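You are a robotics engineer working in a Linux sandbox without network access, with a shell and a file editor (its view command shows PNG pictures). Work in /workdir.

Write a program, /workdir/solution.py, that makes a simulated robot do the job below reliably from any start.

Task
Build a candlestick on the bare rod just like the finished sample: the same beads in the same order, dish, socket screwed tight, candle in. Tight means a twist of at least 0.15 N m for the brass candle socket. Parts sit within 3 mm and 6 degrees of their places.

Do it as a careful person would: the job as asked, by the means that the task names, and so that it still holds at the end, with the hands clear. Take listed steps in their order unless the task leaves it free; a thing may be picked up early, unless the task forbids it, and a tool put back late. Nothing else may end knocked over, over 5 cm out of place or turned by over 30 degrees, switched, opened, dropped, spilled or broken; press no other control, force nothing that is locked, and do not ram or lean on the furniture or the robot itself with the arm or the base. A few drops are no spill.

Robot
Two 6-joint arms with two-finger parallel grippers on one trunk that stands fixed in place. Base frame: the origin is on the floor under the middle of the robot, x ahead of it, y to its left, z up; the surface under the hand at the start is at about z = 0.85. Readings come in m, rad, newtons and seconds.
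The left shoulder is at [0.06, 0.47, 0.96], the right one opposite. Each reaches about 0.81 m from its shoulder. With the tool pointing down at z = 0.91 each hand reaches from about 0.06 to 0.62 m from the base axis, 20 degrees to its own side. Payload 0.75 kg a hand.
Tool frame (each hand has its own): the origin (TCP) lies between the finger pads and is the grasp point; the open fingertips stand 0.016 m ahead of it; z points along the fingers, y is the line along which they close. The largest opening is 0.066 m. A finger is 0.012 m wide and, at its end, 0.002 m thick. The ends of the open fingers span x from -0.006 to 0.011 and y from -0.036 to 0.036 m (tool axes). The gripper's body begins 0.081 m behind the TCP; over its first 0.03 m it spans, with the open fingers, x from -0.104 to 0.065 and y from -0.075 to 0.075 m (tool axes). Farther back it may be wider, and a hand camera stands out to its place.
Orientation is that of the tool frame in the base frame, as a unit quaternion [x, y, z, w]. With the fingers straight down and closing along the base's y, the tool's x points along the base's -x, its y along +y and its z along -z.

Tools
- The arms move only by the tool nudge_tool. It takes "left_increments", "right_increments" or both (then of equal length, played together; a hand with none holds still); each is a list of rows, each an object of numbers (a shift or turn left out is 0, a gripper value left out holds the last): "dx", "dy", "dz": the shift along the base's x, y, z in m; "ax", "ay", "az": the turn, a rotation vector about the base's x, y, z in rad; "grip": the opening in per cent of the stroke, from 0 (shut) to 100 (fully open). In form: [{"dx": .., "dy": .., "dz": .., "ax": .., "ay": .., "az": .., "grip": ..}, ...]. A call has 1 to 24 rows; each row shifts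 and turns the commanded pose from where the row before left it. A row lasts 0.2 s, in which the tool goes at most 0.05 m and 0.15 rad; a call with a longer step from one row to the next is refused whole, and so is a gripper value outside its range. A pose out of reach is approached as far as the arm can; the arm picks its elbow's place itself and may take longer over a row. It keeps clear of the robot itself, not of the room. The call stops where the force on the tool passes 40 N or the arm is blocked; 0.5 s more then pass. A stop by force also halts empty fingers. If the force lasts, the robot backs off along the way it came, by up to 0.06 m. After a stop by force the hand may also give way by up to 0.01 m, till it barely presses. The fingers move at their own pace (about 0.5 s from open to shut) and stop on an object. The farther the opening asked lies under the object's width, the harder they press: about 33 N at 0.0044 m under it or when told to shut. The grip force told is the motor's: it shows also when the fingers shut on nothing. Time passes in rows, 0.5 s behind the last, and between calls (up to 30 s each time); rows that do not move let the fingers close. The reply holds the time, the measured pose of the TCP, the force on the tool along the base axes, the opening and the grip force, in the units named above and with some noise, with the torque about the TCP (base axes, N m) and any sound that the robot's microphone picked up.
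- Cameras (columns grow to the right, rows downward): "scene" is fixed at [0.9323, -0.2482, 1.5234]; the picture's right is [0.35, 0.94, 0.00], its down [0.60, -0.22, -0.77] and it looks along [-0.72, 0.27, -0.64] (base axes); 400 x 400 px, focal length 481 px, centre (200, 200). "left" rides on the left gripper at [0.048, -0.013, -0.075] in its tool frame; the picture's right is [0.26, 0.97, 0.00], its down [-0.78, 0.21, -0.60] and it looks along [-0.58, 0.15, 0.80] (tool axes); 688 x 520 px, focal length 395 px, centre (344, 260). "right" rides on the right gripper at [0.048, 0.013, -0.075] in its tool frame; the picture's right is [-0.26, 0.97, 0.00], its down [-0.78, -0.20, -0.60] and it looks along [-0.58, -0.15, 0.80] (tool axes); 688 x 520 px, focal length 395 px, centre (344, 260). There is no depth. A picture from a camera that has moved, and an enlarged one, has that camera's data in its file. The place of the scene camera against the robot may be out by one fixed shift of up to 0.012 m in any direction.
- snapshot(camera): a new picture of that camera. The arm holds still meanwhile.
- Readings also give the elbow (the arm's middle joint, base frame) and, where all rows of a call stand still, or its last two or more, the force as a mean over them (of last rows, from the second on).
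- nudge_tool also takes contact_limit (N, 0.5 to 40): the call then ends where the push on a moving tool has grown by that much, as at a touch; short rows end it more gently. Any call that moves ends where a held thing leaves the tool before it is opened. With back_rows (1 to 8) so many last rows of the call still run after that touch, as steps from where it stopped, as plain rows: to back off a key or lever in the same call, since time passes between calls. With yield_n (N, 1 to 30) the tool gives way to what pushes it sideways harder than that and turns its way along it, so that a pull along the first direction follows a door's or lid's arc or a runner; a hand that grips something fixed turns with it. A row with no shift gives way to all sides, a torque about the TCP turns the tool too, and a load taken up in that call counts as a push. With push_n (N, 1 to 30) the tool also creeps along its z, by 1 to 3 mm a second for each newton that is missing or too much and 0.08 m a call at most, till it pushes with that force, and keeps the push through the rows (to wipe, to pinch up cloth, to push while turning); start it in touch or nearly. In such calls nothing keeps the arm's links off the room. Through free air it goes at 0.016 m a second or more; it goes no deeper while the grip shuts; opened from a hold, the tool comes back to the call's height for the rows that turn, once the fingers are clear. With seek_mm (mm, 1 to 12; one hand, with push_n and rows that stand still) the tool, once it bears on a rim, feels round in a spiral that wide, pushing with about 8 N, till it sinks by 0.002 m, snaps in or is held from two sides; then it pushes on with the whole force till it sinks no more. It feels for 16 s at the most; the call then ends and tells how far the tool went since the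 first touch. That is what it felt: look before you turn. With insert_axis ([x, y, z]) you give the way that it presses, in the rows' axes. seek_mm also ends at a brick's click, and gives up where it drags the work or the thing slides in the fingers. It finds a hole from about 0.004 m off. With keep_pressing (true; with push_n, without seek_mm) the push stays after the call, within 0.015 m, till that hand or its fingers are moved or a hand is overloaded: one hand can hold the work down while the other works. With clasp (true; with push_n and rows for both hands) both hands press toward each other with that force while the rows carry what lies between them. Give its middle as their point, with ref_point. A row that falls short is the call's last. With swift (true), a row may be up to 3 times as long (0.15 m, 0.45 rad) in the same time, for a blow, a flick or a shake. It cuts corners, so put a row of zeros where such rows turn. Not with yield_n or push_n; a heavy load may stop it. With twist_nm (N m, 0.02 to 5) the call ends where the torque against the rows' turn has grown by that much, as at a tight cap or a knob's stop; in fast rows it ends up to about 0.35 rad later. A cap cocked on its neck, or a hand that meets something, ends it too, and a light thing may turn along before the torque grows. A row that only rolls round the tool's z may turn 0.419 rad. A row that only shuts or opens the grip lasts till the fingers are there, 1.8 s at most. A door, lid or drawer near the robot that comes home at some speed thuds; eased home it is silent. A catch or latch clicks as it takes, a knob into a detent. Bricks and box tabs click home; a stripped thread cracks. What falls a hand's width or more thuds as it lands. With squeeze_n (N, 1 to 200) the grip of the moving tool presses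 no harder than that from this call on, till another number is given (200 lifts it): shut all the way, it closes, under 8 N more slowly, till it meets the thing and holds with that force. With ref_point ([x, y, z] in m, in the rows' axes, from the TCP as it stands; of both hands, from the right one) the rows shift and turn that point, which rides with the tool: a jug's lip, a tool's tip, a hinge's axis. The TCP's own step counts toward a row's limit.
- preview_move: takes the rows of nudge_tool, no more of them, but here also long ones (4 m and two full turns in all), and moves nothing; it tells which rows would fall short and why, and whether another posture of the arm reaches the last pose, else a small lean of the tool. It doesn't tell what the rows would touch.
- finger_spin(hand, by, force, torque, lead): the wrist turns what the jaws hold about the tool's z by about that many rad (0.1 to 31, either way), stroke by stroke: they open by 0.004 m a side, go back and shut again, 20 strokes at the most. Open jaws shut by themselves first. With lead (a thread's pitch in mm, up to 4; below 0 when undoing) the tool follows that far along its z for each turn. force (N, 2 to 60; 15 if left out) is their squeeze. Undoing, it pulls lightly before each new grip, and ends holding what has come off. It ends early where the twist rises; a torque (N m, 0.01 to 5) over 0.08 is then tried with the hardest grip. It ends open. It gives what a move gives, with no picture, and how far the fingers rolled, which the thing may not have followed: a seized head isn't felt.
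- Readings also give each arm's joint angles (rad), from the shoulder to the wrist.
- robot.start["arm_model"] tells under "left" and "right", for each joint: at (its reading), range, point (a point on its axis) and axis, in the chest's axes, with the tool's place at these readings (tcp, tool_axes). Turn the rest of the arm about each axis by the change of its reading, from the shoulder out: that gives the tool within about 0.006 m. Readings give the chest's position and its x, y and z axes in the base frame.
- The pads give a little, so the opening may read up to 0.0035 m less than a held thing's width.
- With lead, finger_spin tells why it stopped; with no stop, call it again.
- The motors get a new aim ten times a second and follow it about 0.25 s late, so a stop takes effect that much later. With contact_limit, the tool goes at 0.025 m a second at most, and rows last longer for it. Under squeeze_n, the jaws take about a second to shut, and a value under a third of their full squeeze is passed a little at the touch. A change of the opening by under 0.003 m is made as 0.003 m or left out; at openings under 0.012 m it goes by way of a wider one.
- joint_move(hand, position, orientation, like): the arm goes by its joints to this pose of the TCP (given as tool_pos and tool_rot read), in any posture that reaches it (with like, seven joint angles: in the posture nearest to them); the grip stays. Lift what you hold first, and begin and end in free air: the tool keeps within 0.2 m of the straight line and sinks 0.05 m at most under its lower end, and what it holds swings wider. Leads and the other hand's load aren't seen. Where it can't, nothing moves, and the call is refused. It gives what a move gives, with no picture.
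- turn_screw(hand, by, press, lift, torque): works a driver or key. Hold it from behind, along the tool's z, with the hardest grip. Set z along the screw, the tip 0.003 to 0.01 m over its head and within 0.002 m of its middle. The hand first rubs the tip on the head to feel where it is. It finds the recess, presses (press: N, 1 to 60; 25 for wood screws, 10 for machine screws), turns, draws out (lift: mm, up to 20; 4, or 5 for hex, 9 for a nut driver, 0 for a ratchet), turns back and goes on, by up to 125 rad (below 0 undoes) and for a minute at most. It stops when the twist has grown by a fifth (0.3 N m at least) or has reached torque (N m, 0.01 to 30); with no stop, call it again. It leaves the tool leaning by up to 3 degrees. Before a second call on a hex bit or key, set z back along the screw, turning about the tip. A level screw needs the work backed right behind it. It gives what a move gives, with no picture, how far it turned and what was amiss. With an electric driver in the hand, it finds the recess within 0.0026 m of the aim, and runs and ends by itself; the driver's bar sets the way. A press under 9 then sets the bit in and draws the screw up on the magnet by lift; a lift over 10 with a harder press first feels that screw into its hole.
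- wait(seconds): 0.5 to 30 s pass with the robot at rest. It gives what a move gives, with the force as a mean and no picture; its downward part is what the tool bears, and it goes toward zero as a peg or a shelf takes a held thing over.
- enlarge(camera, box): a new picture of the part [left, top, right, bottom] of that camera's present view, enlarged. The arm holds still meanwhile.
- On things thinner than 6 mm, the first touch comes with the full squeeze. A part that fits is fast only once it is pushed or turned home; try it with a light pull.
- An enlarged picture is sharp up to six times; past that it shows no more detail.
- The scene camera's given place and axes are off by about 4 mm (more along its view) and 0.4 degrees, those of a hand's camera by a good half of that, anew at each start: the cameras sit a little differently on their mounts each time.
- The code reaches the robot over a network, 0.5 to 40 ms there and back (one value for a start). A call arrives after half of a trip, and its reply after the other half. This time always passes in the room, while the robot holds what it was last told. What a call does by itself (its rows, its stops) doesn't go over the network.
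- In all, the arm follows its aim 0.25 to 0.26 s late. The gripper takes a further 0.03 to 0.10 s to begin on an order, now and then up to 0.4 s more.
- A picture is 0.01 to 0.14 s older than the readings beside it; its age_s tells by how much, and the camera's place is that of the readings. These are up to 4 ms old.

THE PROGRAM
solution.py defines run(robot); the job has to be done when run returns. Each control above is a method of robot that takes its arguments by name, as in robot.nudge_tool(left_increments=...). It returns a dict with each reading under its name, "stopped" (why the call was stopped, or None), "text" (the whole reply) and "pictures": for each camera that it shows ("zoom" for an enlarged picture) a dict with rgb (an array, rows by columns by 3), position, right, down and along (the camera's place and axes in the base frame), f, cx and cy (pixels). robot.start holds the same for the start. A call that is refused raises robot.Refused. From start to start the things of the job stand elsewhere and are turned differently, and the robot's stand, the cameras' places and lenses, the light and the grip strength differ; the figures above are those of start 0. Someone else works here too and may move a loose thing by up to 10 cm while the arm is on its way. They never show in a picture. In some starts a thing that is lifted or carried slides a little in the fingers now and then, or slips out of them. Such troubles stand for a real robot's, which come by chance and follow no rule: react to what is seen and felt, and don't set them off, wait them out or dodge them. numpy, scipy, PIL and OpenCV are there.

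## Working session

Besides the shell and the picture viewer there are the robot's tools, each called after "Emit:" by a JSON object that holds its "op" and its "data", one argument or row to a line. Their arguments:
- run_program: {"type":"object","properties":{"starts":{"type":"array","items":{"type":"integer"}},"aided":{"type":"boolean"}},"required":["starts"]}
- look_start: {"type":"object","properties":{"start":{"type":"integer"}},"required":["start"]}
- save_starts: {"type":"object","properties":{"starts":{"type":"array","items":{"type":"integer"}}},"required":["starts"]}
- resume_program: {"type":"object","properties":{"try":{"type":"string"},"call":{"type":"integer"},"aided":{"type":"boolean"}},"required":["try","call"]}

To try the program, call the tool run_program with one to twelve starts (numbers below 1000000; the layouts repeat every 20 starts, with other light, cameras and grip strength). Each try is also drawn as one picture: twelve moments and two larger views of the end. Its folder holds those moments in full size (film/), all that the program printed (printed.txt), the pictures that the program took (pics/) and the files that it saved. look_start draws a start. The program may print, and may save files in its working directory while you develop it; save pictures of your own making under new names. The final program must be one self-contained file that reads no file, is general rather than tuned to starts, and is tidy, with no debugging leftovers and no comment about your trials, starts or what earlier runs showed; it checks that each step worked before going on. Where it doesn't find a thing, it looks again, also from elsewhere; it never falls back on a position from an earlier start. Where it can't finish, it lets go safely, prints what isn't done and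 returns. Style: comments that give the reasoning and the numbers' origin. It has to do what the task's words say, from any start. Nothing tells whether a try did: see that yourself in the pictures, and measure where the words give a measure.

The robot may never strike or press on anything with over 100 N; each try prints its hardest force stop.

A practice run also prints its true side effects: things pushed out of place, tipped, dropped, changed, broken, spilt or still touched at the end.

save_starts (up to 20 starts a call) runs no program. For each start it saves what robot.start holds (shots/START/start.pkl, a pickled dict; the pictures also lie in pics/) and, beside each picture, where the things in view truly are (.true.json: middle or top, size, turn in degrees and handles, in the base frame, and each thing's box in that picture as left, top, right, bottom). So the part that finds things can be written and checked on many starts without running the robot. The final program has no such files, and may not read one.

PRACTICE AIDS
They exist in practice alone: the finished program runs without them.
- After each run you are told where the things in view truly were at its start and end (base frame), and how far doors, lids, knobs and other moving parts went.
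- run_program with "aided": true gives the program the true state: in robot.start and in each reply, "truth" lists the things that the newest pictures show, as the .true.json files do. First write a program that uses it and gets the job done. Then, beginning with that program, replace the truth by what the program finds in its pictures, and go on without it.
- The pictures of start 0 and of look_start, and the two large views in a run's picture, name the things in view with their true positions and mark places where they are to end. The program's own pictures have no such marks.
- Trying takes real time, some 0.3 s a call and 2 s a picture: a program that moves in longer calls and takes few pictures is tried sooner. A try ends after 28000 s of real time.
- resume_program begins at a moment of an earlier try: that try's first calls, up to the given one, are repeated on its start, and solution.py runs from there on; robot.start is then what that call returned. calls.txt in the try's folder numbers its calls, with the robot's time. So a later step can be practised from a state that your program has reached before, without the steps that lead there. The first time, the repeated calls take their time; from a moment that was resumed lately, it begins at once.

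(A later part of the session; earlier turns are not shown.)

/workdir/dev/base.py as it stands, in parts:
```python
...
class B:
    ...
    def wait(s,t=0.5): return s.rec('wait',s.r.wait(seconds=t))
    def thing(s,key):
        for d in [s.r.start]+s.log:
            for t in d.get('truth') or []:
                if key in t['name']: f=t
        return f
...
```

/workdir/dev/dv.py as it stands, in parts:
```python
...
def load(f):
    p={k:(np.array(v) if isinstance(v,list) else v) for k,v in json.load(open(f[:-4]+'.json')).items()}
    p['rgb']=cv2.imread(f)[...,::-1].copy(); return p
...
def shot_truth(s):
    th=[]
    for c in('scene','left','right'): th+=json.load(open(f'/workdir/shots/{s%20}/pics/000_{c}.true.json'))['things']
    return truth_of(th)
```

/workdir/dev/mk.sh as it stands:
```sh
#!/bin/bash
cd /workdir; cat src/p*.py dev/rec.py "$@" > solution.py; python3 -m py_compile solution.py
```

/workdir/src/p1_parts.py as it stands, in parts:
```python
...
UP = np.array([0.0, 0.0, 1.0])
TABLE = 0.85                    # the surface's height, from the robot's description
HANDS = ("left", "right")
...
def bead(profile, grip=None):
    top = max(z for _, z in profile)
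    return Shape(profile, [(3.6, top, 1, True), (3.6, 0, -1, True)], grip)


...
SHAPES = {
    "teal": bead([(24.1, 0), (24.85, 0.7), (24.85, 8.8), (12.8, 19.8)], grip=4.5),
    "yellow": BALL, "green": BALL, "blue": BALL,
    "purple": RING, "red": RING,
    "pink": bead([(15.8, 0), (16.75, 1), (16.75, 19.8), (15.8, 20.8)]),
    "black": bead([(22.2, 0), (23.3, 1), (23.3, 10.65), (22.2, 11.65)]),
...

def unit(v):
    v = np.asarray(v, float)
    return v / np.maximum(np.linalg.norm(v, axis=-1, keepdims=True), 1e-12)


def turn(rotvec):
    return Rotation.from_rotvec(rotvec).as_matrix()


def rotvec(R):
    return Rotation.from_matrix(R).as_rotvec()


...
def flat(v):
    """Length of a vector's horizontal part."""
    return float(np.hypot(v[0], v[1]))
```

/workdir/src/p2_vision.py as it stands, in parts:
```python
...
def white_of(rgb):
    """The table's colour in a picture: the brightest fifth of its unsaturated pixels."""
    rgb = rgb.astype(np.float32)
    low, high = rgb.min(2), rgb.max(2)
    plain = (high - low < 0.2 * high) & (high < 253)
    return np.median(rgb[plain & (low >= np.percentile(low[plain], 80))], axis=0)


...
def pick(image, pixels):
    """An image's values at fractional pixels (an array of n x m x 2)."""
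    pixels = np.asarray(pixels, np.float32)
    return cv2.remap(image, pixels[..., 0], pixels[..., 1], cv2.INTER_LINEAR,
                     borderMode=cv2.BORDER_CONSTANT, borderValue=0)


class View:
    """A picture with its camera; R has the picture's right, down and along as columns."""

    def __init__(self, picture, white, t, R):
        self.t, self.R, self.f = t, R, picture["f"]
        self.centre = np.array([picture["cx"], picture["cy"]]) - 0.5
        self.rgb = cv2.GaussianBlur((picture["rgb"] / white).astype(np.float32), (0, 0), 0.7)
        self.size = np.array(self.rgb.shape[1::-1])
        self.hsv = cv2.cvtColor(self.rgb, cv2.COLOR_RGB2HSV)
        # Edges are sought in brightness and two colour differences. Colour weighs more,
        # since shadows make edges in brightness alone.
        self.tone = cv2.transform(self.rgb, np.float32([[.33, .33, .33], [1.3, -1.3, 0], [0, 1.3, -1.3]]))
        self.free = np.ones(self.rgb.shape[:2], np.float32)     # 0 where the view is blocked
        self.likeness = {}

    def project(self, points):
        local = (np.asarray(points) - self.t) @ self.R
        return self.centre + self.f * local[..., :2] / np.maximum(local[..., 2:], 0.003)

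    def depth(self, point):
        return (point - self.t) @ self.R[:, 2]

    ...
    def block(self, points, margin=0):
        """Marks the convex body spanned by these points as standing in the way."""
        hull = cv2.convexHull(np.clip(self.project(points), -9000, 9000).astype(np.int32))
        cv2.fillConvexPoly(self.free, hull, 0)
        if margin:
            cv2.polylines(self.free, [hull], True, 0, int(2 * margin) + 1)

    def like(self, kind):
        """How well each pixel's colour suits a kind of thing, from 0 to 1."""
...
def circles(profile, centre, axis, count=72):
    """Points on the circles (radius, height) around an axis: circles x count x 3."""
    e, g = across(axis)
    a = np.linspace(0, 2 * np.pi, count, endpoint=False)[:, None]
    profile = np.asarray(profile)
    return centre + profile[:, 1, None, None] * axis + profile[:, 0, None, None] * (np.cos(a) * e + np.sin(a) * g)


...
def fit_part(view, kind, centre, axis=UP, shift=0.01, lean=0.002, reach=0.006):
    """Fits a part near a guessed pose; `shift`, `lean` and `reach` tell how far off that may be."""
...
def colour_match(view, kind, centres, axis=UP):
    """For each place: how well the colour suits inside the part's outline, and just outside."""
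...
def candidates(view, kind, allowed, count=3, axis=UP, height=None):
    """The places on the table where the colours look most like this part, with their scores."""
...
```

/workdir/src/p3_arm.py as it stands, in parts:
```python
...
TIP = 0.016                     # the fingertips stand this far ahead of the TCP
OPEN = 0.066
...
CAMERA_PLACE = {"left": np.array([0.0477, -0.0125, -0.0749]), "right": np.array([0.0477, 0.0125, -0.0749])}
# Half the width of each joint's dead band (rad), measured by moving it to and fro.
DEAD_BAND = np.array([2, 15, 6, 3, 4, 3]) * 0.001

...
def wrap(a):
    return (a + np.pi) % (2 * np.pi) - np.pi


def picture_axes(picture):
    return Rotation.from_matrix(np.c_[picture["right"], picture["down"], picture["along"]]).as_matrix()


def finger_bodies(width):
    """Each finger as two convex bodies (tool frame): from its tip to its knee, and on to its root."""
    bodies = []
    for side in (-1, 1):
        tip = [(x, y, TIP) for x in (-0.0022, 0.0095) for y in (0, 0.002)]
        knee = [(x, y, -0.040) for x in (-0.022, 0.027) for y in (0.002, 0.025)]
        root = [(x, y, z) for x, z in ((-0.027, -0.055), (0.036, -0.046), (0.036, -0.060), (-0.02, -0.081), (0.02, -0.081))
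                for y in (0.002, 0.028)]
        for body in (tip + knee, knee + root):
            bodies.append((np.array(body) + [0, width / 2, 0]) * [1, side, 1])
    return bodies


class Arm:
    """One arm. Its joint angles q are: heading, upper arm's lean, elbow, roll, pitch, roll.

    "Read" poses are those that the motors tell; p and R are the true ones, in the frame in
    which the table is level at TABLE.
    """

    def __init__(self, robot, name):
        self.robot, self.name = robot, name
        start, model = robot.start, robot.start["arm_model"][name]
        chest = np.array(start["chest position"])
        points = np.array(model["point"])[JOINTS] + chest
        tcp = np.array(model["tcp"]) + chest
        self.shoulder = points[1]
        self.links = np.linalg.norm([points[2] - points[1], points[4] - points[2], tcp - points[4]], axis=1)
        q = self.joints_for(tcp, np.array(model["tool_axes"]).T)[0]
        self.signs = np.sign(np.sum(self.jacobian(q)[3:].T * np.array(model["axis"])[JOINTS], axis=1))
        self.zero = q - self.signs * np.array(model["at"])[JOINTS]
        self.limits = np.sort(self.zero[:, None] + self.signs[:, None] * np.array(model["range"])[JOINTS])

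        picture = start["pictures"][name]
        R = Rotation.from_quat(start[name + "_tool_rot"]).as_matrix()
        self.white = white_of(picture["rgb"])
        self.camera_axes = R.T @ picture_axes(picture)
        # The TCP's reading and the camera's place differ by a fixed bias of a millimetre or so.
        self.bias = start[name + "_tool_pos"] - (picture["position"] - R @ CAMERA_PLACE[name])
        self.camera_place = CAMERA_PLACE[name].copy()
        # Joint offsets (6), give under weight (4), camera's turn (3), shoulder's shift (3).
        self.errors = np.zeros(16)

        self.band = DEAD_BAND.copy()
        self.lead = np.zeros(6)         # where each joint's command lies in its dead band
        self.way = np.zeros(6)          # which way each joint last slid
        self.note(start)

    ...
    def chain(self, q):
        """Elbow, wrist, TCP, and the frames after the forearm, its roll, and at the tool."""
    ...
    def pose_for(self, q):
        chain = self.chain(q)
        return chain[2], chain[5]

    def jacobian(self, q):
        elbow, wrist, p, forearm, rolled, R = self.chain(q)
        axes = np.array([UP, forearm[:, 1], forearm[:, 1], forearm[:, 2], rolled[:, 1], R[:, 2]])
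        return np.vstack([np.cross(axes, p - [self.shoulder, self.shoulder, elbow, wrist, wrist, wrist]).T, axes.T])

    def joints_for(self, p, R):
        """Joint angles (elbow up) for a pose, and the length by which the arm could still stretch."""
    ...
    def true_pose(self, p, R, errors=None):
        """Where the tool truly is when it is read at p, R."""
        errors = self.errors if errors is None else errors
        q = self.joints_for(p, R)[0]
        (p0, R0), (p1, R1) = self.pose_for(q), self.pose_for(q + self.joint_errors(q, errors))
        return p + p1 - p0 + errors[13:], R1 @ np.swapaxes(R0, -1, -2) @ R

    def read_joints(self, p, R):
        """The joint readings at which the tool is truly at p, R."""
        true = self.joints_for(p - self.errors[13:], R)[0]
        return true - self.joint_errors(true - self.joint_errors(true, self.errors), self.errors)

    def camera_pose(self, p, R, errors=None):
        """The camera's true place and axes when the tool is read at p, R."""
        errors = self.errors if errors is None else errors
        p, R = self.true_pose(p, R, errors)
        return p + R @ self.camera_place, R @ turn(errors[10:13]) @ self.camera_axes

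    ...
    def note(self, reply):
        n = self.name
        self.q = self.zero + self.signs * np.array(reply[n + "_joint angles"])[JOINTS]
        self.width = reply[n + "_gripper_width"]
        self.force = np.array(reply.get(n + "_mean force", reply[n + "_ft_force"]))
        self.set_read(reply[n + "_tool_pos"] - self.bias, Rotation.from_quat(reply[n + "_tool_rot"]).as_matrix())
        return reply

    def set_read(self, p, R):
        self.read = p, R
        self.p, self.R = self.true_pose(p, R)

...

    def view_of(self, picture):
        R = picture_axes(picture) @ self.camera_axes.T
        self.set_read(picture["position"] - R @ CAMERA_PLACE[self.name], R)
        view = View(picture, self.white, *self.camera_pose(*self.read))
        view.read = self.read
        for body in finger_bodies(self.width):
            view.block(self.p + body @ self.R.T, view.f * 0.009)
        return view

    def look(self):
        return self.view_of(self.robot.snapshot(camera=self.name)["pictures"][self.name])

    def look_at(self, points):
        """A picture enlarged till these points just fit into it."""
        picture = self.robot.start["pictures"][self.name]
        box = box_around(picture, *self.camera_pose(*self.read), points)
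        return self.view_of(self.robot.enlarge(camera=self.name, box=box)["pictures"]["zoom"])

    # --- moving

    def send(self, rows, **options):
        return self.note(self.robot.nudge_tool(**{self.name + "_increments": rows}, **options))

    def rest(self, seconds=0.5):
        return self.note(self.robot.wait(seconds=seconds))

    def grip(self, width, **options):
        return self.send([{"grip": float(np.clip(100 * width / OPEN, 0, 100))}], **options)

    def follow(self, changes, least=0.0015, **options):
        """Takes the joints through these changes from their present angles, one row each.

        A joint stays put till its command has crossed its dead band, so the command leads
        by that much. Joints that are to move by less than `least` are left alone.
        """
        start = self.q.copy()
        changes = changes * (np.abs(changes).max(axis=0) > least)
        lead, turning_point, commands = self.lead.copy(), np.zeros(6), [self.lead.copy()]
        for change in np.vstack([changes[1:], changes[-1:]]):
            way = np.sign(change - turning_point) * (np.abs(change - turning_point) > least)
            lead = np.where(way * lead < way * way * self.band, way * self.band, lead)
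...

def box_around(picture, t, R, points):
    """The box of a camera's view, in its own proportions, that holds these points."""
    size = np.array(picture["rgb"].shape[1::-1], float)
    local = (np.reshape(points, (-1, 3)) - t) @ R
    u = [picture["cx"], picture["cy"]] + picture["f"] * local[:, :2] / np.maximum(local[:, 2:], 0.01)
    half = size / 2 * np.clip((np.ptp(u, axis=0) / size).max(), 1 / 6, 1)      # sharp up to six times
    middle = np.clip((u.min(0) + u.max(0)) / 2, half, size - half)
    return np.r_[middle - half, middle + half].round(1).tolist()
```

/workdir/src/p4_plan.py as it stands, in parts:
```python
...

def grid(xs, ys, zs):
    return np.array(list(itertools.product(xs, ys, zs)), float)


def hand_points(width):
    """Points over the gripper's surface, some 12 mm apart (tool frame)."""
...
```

```bash
cd /workdir; python3 - <<'E'
s=open('src/p3_arm.py').read()
s=s.replace('''        self.camera_place = CAMERA_PLACE[name].copy()
        # Joint offsets (6), give under weight (4), camera's turn (3), shoulder's shift (3).
        self.errors = np.zeros(16)

        self.band = DEAD_BAND.copy()
        self.lead = np.zeros(6)         # where each joint's command lies in its dead band
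        self.way = np.zeros(6)          # which way each joint last slid
''','''        self.errors = np.zeros(len(self.SPREAD))
        self.lead = np.zeros(6)         # where each joint's command lies in its dead band
''')
s=s.replace('''    which the table is level at TABLE.
    """

''','''    which the table is level at TABLE.
    """

    # How large the errors tend to be: joint offsets (6, rad), give under weight (4, rad per
    # N m), the camera's turn (3, rad), the shoulder's shift (3, m), the camera's shift (3, m).
    SPREAD = 0.001 * np.array([20, 8, 12, 40, 20, 40, 0.3, 1.5, 2, 5, 4, 4, 2, 3, 3, 2, 2, 2, 2])

''')
s=s.replace("errors[13:], R1","errors[13:16], R1").replace("p - self.errors[13:], R","p - self.errors[13:16], R")
s=s.replace("return p + R @ self.camera_place, R","return p + R @ (CAMERA_PLACE[self.name] + errors[16:]), R")
s=s.replace("DEAD_BAND = np.array([2, 15, 6, 3, 4, 3]) * 0.001","DEAD_BAND = np.array([2.5, 17, 8, 3, 4, 3]) * 0.001")
s=s.replace("tip = [(x, y, TIP) for x in (-0.0022, 0.0095)","tip = [(x, y, TIP) for x in (-0.001, 0.0093)")
a=s.index("    def view_of(self, picture):"); b=s.index("def box_around")
s=s[:a]+'''    def view_of(self, picture):
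        R = picture_axes(picture) @ self.camera_axes.T
        self.set_read(picture["position"] - R @ CAMERA_PLACE[self.name], R)
        view = View(picture, self, self.read)
        for body in finger_bodies(self.width):
            view.block(self.p + body @ self.R.T, view.f * 0.009)
        return view

    def look(self):
        return self.view_of(self.robot.snapshot(camera=self.name)["pictures"][self.name])

    def look_at(self, points):
        """A picture enlarged till these points just fit into it."""
        picture = self.robot.start["pictures"][self.name]
        box = box_around(picture, *self.camera_pose(*self.read), points)
        return self.view_of(self.robot.enlarge(camera=self.name, box=box)["pictures"]["zoom"])

    def bodies(self):
        """The arm as convex bodies, for what it hides from the other cameras."""
        boxes = [grid((-0.036, 0.036), (-0.075, 0.075), (-0.081, -0.12)),
                 grid((-0.104, 0.065), (-0.03, 0.03), (-0.07, -0.15))]
        elbow, wrist = self.chain(self.q)[:2]
        cube = grid(*[(-0.035, 0.035)] * 3)
        links = [np.vstack([a + cube, b + cube]) for a, b in ((elbow, wrist), (wrist, (wrist + self.p) / 2))]
        return [self.p + body @ self.R.T for body in finger_bodies(self.width) + boxes] + links

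    # --- moving

    def send(self, rows, **options):
        return self.note(self.robot.nudge_tool(**{self.name + "_increments": rows}, **options))

    def rest(self, seconds=0.5):
        return self.note(self.robot.wait(seconds=seconds))

    def grip(self, width, **options):
        return self.send([{"grip": float(np.clip(100 * width / OPEN, 0, 100))}], **options)

    def follow(self, changes, least=0.0015, **options):
        """Takes the joints through these changes from their present angles, one row each.

        A joint stays put till its command has crossed its dead band, so the command leads
        by that much. Joints that are to move by less than `least` are left alone.
        """
        start = self.q.copy()
        changes = changes * (np.abs(changes).max(axis=0) > least)
        lead, turning_point, commands = self.lead.copy(), np.zeros(6), [self.lead.copy()]
        for change, ahead in zip(changes, np.vstack([changes[1:], changes[-1:]])):
            way = np.sign(ahead - turning_point) * (np.abs(ahead - turning_point) > least)
            lead = np.where(way != 0, way * DEAD_BAND, lead)
            turning_point = np.where(way != 0, ahead, turning_point)
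            commands.append(change + lead)
        p, R = self.pose_for(self.joints_for(*self.read)[0] + np.array(commands))
        rows = []
        for shift, twist in zip(np.diff(p, axis=0), rotvec(R[1:] @ np.swapaxes(R[:-1], 1, 2))):
            n = int(max(np.linalg.norm(shift) / 0.048, np.linalg.norm(twist) / 0.145)) + 1
            rows += [dict(zip(("dx", "dy", "dz", "ax", "ay", "az"), (np.r_[shift, twist] / n).tolist()))] * n
        for i in range(0, len(rows), 24):
            reply = self.send(rows[i:i + 24], **options)
            if reply["stopped"]:
                self.lead[:] = 0
                return reply
        # A joint that slid has its command at the band's edge; one that didn't is short of it.
        moved = self.q - start
        slid = (np.abs(changes).max(axis=0) > 0.03) | (moved * lead > 0.002 * DEAD_BAND)
        short = np.clip(commands[-1] - moved, -0.9 * DEAD_BAND, 0.9 * DEAD_BAND)
        self.lead = np.where(slid, np.sign(lead) * DEAD_BAND, short)
        return reply

    def through(self, p, R, **options):
        """Takes the tool through these true poses."""
        return self.follow(wrap(self.read_joints(p, R) - self.joints_for(*self.read)[0]), **options)

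    def straight(self, p, R=None, step=0.02, **options):
        """Moves the tool on a straight line, in rows of about `step`."""
        twist = np.zeros(3) if R is None else rotvec(R @ self.R.T)
        n = int(max(np.linalg.norm(p - self.p) / step, np.linalg.norm(twist) / (5 * step))) + 1
        s = np.arange(1, n + 1)[:, None] / n
        return self.through(self.p + s * (p - self.p), turn(s * twist) @ self.R, **options)

    def adjust(self, shift, twist, upright=0.3, step=0.003, **options):
        """A small move, by those joints that make it most surely.

        Taking up a dead band jolts the tool by about a fifth of the band, and a joint's travel
        is good to a sixth, so it can be better to leave a joint alone. `upright` weighs an
        error in height against one to the side; 0.02 rad weigh as much as 1 mm.
        """
        weights = np.array([1, 1, upright, 0.05, 0.05, 0.02])
        J, wanted = self.jacobian(self.q) * weights[:, None], np.r_[shift, twist] * weights
        options_by_cost = []
        for free in itertools.product((0, 1), repeat=6):
            K = J * free
            change = np.linalg.solve(K.T @ K + np.diag(np.sum(J ** 2, axis=0)) / 400, K.T @ wanted)
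            doubt = free * (np.abs(np.sign(change) * DEAD_BAND - self.lead) / 10 + np.abs(change) / 6 + 0.0003)
            options_by_cost.append((np.sum((J @ change - wanted) ** 2) + np.sum((J * doubt) ** 2), change))
        change = min(options_by_cost, key=lambda option: option[0])[1]
        n = int(np.linalg.norm(shift) / step) + 2
        return self.follow(np.arange(1, n + 1)[:, None] / n * change, least=0.0002, **options)

    def settle(self, p, R, near=0.001, height=0.002, level=0.015, tries=5):
        """Corrects what a move has left over, till the tool is this near its aim."""
        for _ in range(tries):
            shift, twist = p - self.p, rotvec(R @ self.R.T)
            if flat(shift) < near and abs(shift[2]) < height and flat(twist) < level:
                break
            if self.adjust(shift, twist, upright=near / height)["stopped"]:
                break


'''+s[b:]
g='''def grid(xs, ys, zs):
    return np.array(list(itertools.product(xs, ys, zs)), float)


'''
open('src/p3_arm.py','w').write(s)
s=open('src/p4_plan.py').read().replace(g,''); open('src/p4_plan.py','w').write(s)
s=open('src/p1_parts.py').read().replace('def unit(v):',g+'def unit(v):'); open('src/p1_parts.py','w').write(s)
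s=open('src/p2_vision.py').read()
s=s.replace('''    def __init__(self, picture, white, t, R):
        self.t, self.R, self.f = t, R, picture["f"]
        self.centre = np.array([picture["cx"], picture["cy"]]) - 0.5
        self.rgb = cv2.GaussianBlur((picture["rgb"] / white).astype(np.float32), (0, 0), 0.7)''','''    def __init__(self, picture, camera, read):
        self.camera, self.read = camera, read
        self.t, self.R = camera.camera_pose(*read)
        self.f, self.centre = picture["f"], np.array([picture["cx"], picture["cy"]]) - 0.5
        self.rgb = cv2.GaussianBlur((picture["rgb"] / camera.white).astype(np.float32), (0, 0), 0.7)''')
open('src/p2_vision.py','w').write(s)
E
cat > src/p5_room.py <<'E'
# ----------------------------------------------------------------------------------------
# The room: what stands where, and the calibration of arms and cameras against it.
# ----------------------------------------------------------------------------------------

FOOT_TOP = TABLE + SHAPES["foot"].height
ROD_TOP = TABLE + 0.1778
ROD_RADIUS = 0.003
SAMPLE_TOP = TABLE + 0.262
LOOSE = BEADS + ("dish", "socket", "candle")


class GiveUp(Exception):
    """The job can't be finished."""


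class Overview:
    """The fixed camera."""

    # Its errors as described: the shift against the robot (m), and the turn (rad).
    SPREAD = np.array([0.008] * 3 + [0.006] * 3)

    def __init__(self, robot):
        self.robot, self.picture = robot, robot.start["pictures"]["scene"]
        self.white = white_of(self.picture["rgb"])
        self.read = np.array(self.picture["position"]), picture_axes(self.picture)
        self.errors = np.zeros(6)

    def camera_pose(self, t, R, errors=None):
        errors = self.errors if errors is None else errors
        return t + errors[:3], turn(errors[3:]) @ R

    def enlarge(self, box):
        return self.robot.enlarge(camera="scene", box=box)["pictures"]["zoom"]

    def look(self):
        """The whole view at twice the size, put together from its enlarged quarters."""
        h, w = np.array(self.picture["rgb"].shape[:2]) // 2
        tiles = [[self.enlarge([int(x), int(y), int(x + w), int(y + h)]) for x in (0, w)] for y in (0, h)]
        rgb = np.vstack([np.hstack([tile["rgb"] for tile in row]) for row in tiles])
        return View(dict(tiles[0][0], rgb=rgb), self, self.read)

    def glance(self):
        return View(self.robot.snapshot(camera="scene")["pictures"]["scene"], self, self.read)

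    def look_at(self, points):
        return View(self.enlarge(box_around(self.picture, *self.camera_pose(*self.read), points)), self, self.read)


class Thing:
    """Something that rests on the table, as last seen."""

    def __init__(self, kind, centre, axis=UP):
        self.kind, self.shape, self.centre, self.axis = kind, SHAPES[kind], np.array(centre), axis

    def points(self):
        return circles(self.shape.profile, self.centre, self.axis, 16).reshape(-1, 3)

    def cylinder(self):
        points = self.points()
        radius = np.linalg.norm(points[:, :2] - self.centre[:2], axis=1).max()
        return (*self.centre[:2], radius, points[:, 2].max())


def column(xy, radius, bottom, top):
    """The corners of an upright cylinder."""
    return circles([(radius, bottom), (radius, top)], np.r_[xy[:2], 0], UP, 16).reshape(-1, 3)


def in_work_area(centres):
    """Where a hand could get at a thing."""
    x, y = centres[..., 0], centres[..., 1]
    return (x > 0.15) & (x < 0.72) & (np.abs(y) < 0.62)


def near(centre, radius):
    return lambda centres: np.linalg.norm(centres[..., :2] - centre[:2], axis=-1) < radius


def search(view, kind, allowed, count=3, axis=UP, height=None, sure=True):
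    """Fits of a part at the likeliest places, each with a merit from 0 to 1, the best first.

    With a calibrated camera (`sure`) the part has to rest on the table, which tests its size.
    """
    fits = []
    for centre, _ in candidates(view, kind, allowed, count, axis, height):
        rise = 0.02 if not sure else 0.004 if kind == "candle" else 0.001
        fit = fit_part(view, kind, centre, axis, (0.02, 0.02, rise), 0.002 if sure else 0.04, 0.008)
        inside, outside = colour_match(view, kind, fit.centre[None], fit.axis)
        fit.merit = fit.support * min(1, fit.seen / 0.5) * np.clip(1.6 * inside[0] - 0.6 * outside[0], 0, 1)
        fits.append(fit)
    return sorted(fits, key=lambda fit: -fit.merit)


def along_axis(view, kind, xy, heights, sideways=(0.0,), front=0.0):
    """How well a kind's colour suits at these heights over a place (heights x sideways)."""
    toward = unit(np.r_[view.t[:2] - xy[:2], 0])
    points = (np.r_[xy[:2], 0] + front * toward + np.asarray(heights)[:, None, None] * UP
              + np.asarray(sideways)[:, None] * np.cross(UP, toward))
    return pick(view.like(kind), view.project(points))


def read_beads(view, xy, top):
    """The beads on a rod up to a height, from the bottom up.

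    Tries every order that fills the height, keeping the best few bead by bead. An order
    is judged by the colours where each bead's rim faces the camera: that is never hidden.
    """
    def suits(kind, bottom):
        shape = SHAPES[kind]
        rim = shape.profile[shape.profile[:, 0] > shape.radius - 0.0015, 1] + shape.height / 2
        heights = bottom + rim.min() + np.ptp(rim) * np.array([0.1, 0.3, 0.5, 0.7])
        return along_axis(view, kind, xy, heights, (-0.005, -0.002, 0.002, 0.005), shape.radius - 0.0005).mean()

    orders, whole = [(0.0, FOOT_TOP, ())], []
    while orders:
        longer = [(cost + (1 - suits(kind, level)) * SHAPES[kind].height, level + SHAPES[kind].height, order + (kind,))
                  for cost, level, order in orders for kind in BEADS if kind not in order]
        longer.sort(key=lambda entry: entry[0] / (entry[1] - FOOT_TOP))
        whole += [entry for entry in longer if abs(entry[1] - top) < 0.005]
        orders = [entry for entry in longer if entry[1] < top - 0.005][:12]
    cost, level, order = min(whole, default=(1, top, ()))
    return order, 1 - cost / (top - FOOT_TOP)


class Room:
    """What is known of the table, kept up to date from every picture."""

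    def __init__(self, robot):
        self.arms = [Arm(robot, name) for name in HANDS]
        self.scene = Overview(robot)
        self.things = {}        # the loose parts on the table and the block, by kind
        self.cups = []
        self.foot = self.sample = None
        self.built = []         # the kinds on the rod, from the bottom up
        self.sightings = []

    def level(self):
        """The height on which the next bead comes to rest."""
        return FOOT_TOP + sum(SHAPES[kind].height for kind in self.built if kind in BEADS)

    def candlestick(self):
        """The work so far, as cylinders."""
        x, y = self.foot.centre[:2]
        parts = [self.foot.cylinder(), (x, y, ROD_RADIUS, ROD_TOP), (x, y, 0.025, self.level())]
        tops = {"dish": self.level() + 0.009, "socket": ROD_TOP + 0.032, "candle": SAMPLE_TOP}
        return parts + [(x, y, SHAPES[kind].radius, top) for kind, top in tops.items() if kind in self.built]

    def the_sample(self):
        x, y = self.sample.centre[:2]
        return [self.sample.cylinder(), (x, y, 0.028, ROD_TOP), (x, y, 0.014, SAMPLE_TOP)]

    def obstacles(self, without=None):
        others = [thing.cylinder() for thing in [*self.things.values(), *self.cups] if thing is not without]
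        return others + self.the_sample() + ([] if without is self.foot else self.candlestick())

    def hide(self, view, cylinders, margin=0.002):
        for x, y, radius, top in cylinders:
            points = column((x, y), radius + margin, TABLE, top + margin)
            if view.depth(points).min() > 0.02:
                view.block(points)

    def hide_arms(self, view):
        for arm in self.arms:
            for body in arm.bodies() if arm is not view.camera else ():
                if view.depth(body).min() > 0.02:
                    view.block(body, view.f * 0.006)

    def find_feet(self, view):
        """Tells the bare foot from the sample's by what stands on them."""
        heights = np.linspace(FOOT_TOP + 0.01, ROD_TOP - 0.025, 30)
        bare, beaded = [], []
        for fit in search(view, "foot", in_work_area, count=5):
            beads = sum(along_axis(view, kind, fit.centre, heights, (-0.009, 0.009)) for kind in BEADS if kind != "black")
            rod = along_axis(view, "rod", fit.centre, heights, (-0.002, 0, 0.002)).max(axis=1).mean()
            beaded.append((fit.merit * min(1, 2 * beads.mean()), fit))
            bare.append((fit.merit * min(1, 2 * rod) * (1 - min(1, 1.5 * beads.mean())), fit))
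        for role, fits in (("foot", bare), ("sample", beaded)):
            merit, fit = max(fits, key=lambda entry: entry[0], default=(0, None))
            if merit > 0.12:
                setattr(self, role, Thing("foot", np.r_[fit.centre[:2], (TABLE + FOOT_TOP) / 2]))
        return bare, beaded
E
cat > dev/d1.py <<'E'
exec(open('/workdir/dev/dv.py').read())
np.set_printoptions(precision=2,suppress=True,linewidth=220)
class FR:
    def __init__(s,start): s.start=start
import time
for s in range(20):
    st=pickle.load(open(f'/workdir/shots/{s}/start.pkl','rb')); T=shot_truth(s); room=Room(FR(st)); t0=time.time()
    v=View(st['pictures']['scene'],room.scene,room.scene.read); room.hide_arms(v)
    bare,beaded=room.find_feet(v)
    f=lambda l:' '.join('%.2f'%m for m in sorted([x[0] for x in l])[::-1][:2])
    o='%2d foot %s e%3.0f sample %s e%3.0f |'%(s,f(bare),1e3*flat(room.foot.centre-T['foot']) if room.foot else -1,f(beaded),1e3*flat(room.sample.centre-T['sample']) if room.sample else -1)
    if room.sample and room.foot:
        order,q=read_beads(v,room.sample.centre,FOOT_TOP+0.1385); o+=''.join(k[0] for k in order)+' %.2f|'%q
        room.hide(v,room.the_sample()+room.candlestick())
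    for k in LOOSE+('block',):
        fs=search(v,k,in_work_area)
        good=[x for x in fs if k in T and flat(x.centre-T[k])<0.025]; bad=[x for x in fs if x not in good]
        o+=' %s %2.0f/%2.0f'%(k[:3],99*good[0].merit if good else -1,99*bad[0].merit if bad else 0)
    print(o)
E
python3 dev/d1.py
```

```text
 0 foot 0.49 0.00 e 11 sample 0.17 0.00 e 15 |btyppbo 0.67| tea 99/ 0 yel 93/85 gre 99/ 0 blu 99/ 0 pur 98/ 0 red -1/68 pin 99/34 bla 98/47 ora 96/ 0 dis -1/65 soc 82/84 can 98/37 blo 72/71
 1 foot 0.82 0.00 e  7 sample 0.00 0.00 e -1 | tea 94/86 yel 98/94 gre 93/49 blu 99/23 pur 99/66 red 37/ 0 pin 99/63 bla 98/66 ora 86/68 dis -1/63 soc 87/74 can 98/40 blo 71/78
 2 foot 0.53 0.00 e 19 sample 0.41 0.00 e 21 |byppbot 0.62| tea 99/ 0 yel 98/89 gre 95/ 0 blu 99/ 0 pur 99/ 0 red 93/ 0 pin 99/43 bla 99/50 ora 86/ 0 dis 86/55 soc 90/47 can 98/42 blo 65/76
 3 foot 0.15 0.02 e  8 sample 0.65 0.00 e 10 |btyppbo 0.45| tea 99/ 0 yel 99/94 gre 99/ 0 blu 99/ 0 pur 99/ 0 red 99/ 0 pin 99/46 bla 99/49 ora 99/ 0 dis 94/50 soc 35/69 can 91/34 blo 66/48
 4 foot 0.96 0.01 e 11 sample 0.55 0.00 e 14 |byppbot 0.61| tea 99/ 0 yel 99/76 gre 99/ 0 blu 96/ 0 pur 99/ 0 red 68/ 0 pin 99/33 bla 96/50 ora 99/ 0 dis -1/58 soc 91/51 can 98/43 blo 68/72
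 5 foot 1.00 0.08 e  4 sample 0.70 0.02 e  6 |byppbot 0.59| tea 99/ 0 yel 98/99 gre 99/ 0 blu 99/ 0 pur 99/ 0 red 36/ 0 pin 99/40 bla 99/68 ora 99/ 0 dis 70/31 soc 55/65 can 99/22 blo 62/68
 6 foot 0.56 0.01 e 11 sample 0.31 0.00 e 12 |btyppbr 0.56| tea 99/ 0 yel 99/56 gre 99/ 0 blu 99/ 0 pur 99/ 0 red 99/ 0 pin 99/34 bla 97/52 ora 88/ 0 dis 87/47 soc 99/74 can 94/ 0 blo 58/62
 7 foot 0.88 0.00 e 12 sample 0.08 0.00 e -1 | tea 99/91 yel 97/87 gre 99/ 0 blu 95/ 0 pur 99/50 red 66/ 0 pin 60/50 bla 99/60 ora 98/71 dis 99/73 soc 69/67 can 99/55 blo 76/72
 8 foot 0.09 0.00 e -1 sample 0.09 0.00 e -1 | tea 99/80 yel 99/74 gre 99/ 0 blu 99/ 0 pur 99/53 red 99/ 0 pin 99/21 bla 73/79 ora 91/77 dis 96/78 soc 86/70 can 92/69 blo 81/54
 9 foot 0.26 0.00 e 18 sample 0.04 0.00 e -1 | tea 99/78 yel 99/54 gre 99/ 0 blu -1/99 pur 99/41 red -1/99 pin 99/40 bla 99/74 ora 96/75 dis 99/73 soc 88/58 can 95/64 blo -1/77
10 foot 0.87 0.02 e  8 sample 0.68 0.03 e 10 |byppbot 0.48| tea 99/ 0 yel 99/77 gre 99/ 0 blu 99/ 0 pur 99/ 0 red 99/ 0 pin 99/38 bla 98/14 ora 92/ 0 dis 99/36 soc 88/58 can 98/68 blo 67/64
11 foot 0.87 0.00 e  9 sample 0.00 0.00 e -1 | tea 99/86 yel 99/83 gre 99/ 0 blu 99/ 0 pur 99/55 red 98/ 0 pin 99/33 bla 99/76 ora 90/70 dis 99/55 soc 36/69 can 96/58 blo 70/51
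12 foot 0.94 0.03 e  5 sample 0.61 0.00 e  4 |byppbot 0.46| tea 99/ 0 yel 99/73 gre 99/ 0 blu 99/ 0 pur 99/ 0 red 99/ 0 pin 99/ 0 bla 99/71 ora 96/ 0 dis 99/45 soc 90/71 can 96/49 blo 70/57
13 foot 0.97 0.00 e  3 sample 0.27 0.00 e 14 |otyppbb 0.53| tea 96/ 0 yel 99/88 gre 99/ 0 blu 99/ 0 pur 99/ 0 red 47/ 0 pin 99/47 bla 94/58 ora 94/ 0 dis 33/50 soc 84/56 can 99/29 blo 67/81
14 foot 0.50 0.03 e 11 sample 0.63 0.04 e 13 |byppbot 0.48| tea 99/ 0 yel 99/80 gre 99/ 0 blu -1/99 pur 99/ 0 red 75/ 0 pin 99/45 bla 99/56 ora 99/ 0 dis 99/77 soc 87/48 can 91/ 0 blo -1/87
15 foot 0.15 0.00 e  4 sample 0.36 0.00 e  5 |rtppgob 0.35| tea 99/52 yel 99/75 gre 99/ 0 blu 99/68 pur 99/ 0 red 99/ 0 pin 99/ 0 bla 95/82 ora 99/ 0 dis 99/43 soc 77/83 can 98/39 blo 76/47
16 foot 0.12 0.00 e -1 sample 0.00 0.00 e -1 | tea 99/86 yel 99/58 gre 99/ 0 blu 99/ 0 pur 99/56 red 99/ 0 pin 99/36 bla 99/70 ora 94/66 dis 99/57 soc 99/75 can 94/63 blo 61/43
17 foot 0.76 0.00 e  1 sample 0.08 0.00 e -1 | tea 99/85 yel 99/76 gre 99/ 0 blu 99/ 0 pur 99/42 red 99/ 0 pin 96/20 bla 98/44 ora 86/64 dis 88/58 soc 85/67 can 99/55 blo 62/51
18 foot 0.72 0.05 e  7 sample 0.22 0.12 e239 |pbtyprb 0.10| tea 99/94 yel -1/95 gre 99/24 blu 99/24 pur 99/49 red 68/ 0 pin 88/38 bla 99/62 ora 99/64 dis 81/69 soc 77/50 can 99/56 blo 62/59
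19 foot 0.88 0.00 e  5 sample 0.09 0.03 e -1 | tea 99/88 yel 99/87 gre 99/ 0 blu 99/ 0 pur 99/35 red 99/ 0 pin 99/12 bla 99/50 ora 99/66 dis 92/56 soc 90/77 can 78/58 blo 59/26
```

```bash
cd /workdir; cat > dev/e7.py <<'E'
def run(robot):
    import pickle
    w=400/3
    tiles=[[robot.enlarge(camera='scene',box=[x*w,y*w,(x+1)*w,(y+1)*w])['pictures']['zoom'] for x in range(3)] for y in range(3)]
    rgb=np.vstack([np.hstack([t['rgb'] for t in r]) for r in tiles])
    pickle.dump(dict(start=robot.start,pic=dict(tiles[0][0],rgb=rgb),meta=[[(t['f'],t['cx'],t['cy']) for t in r] for r in tiles]),open('mosaic.pkl','wb'))
E
dev/mk.sh dev/e7.py
```

```text
(no output)
```

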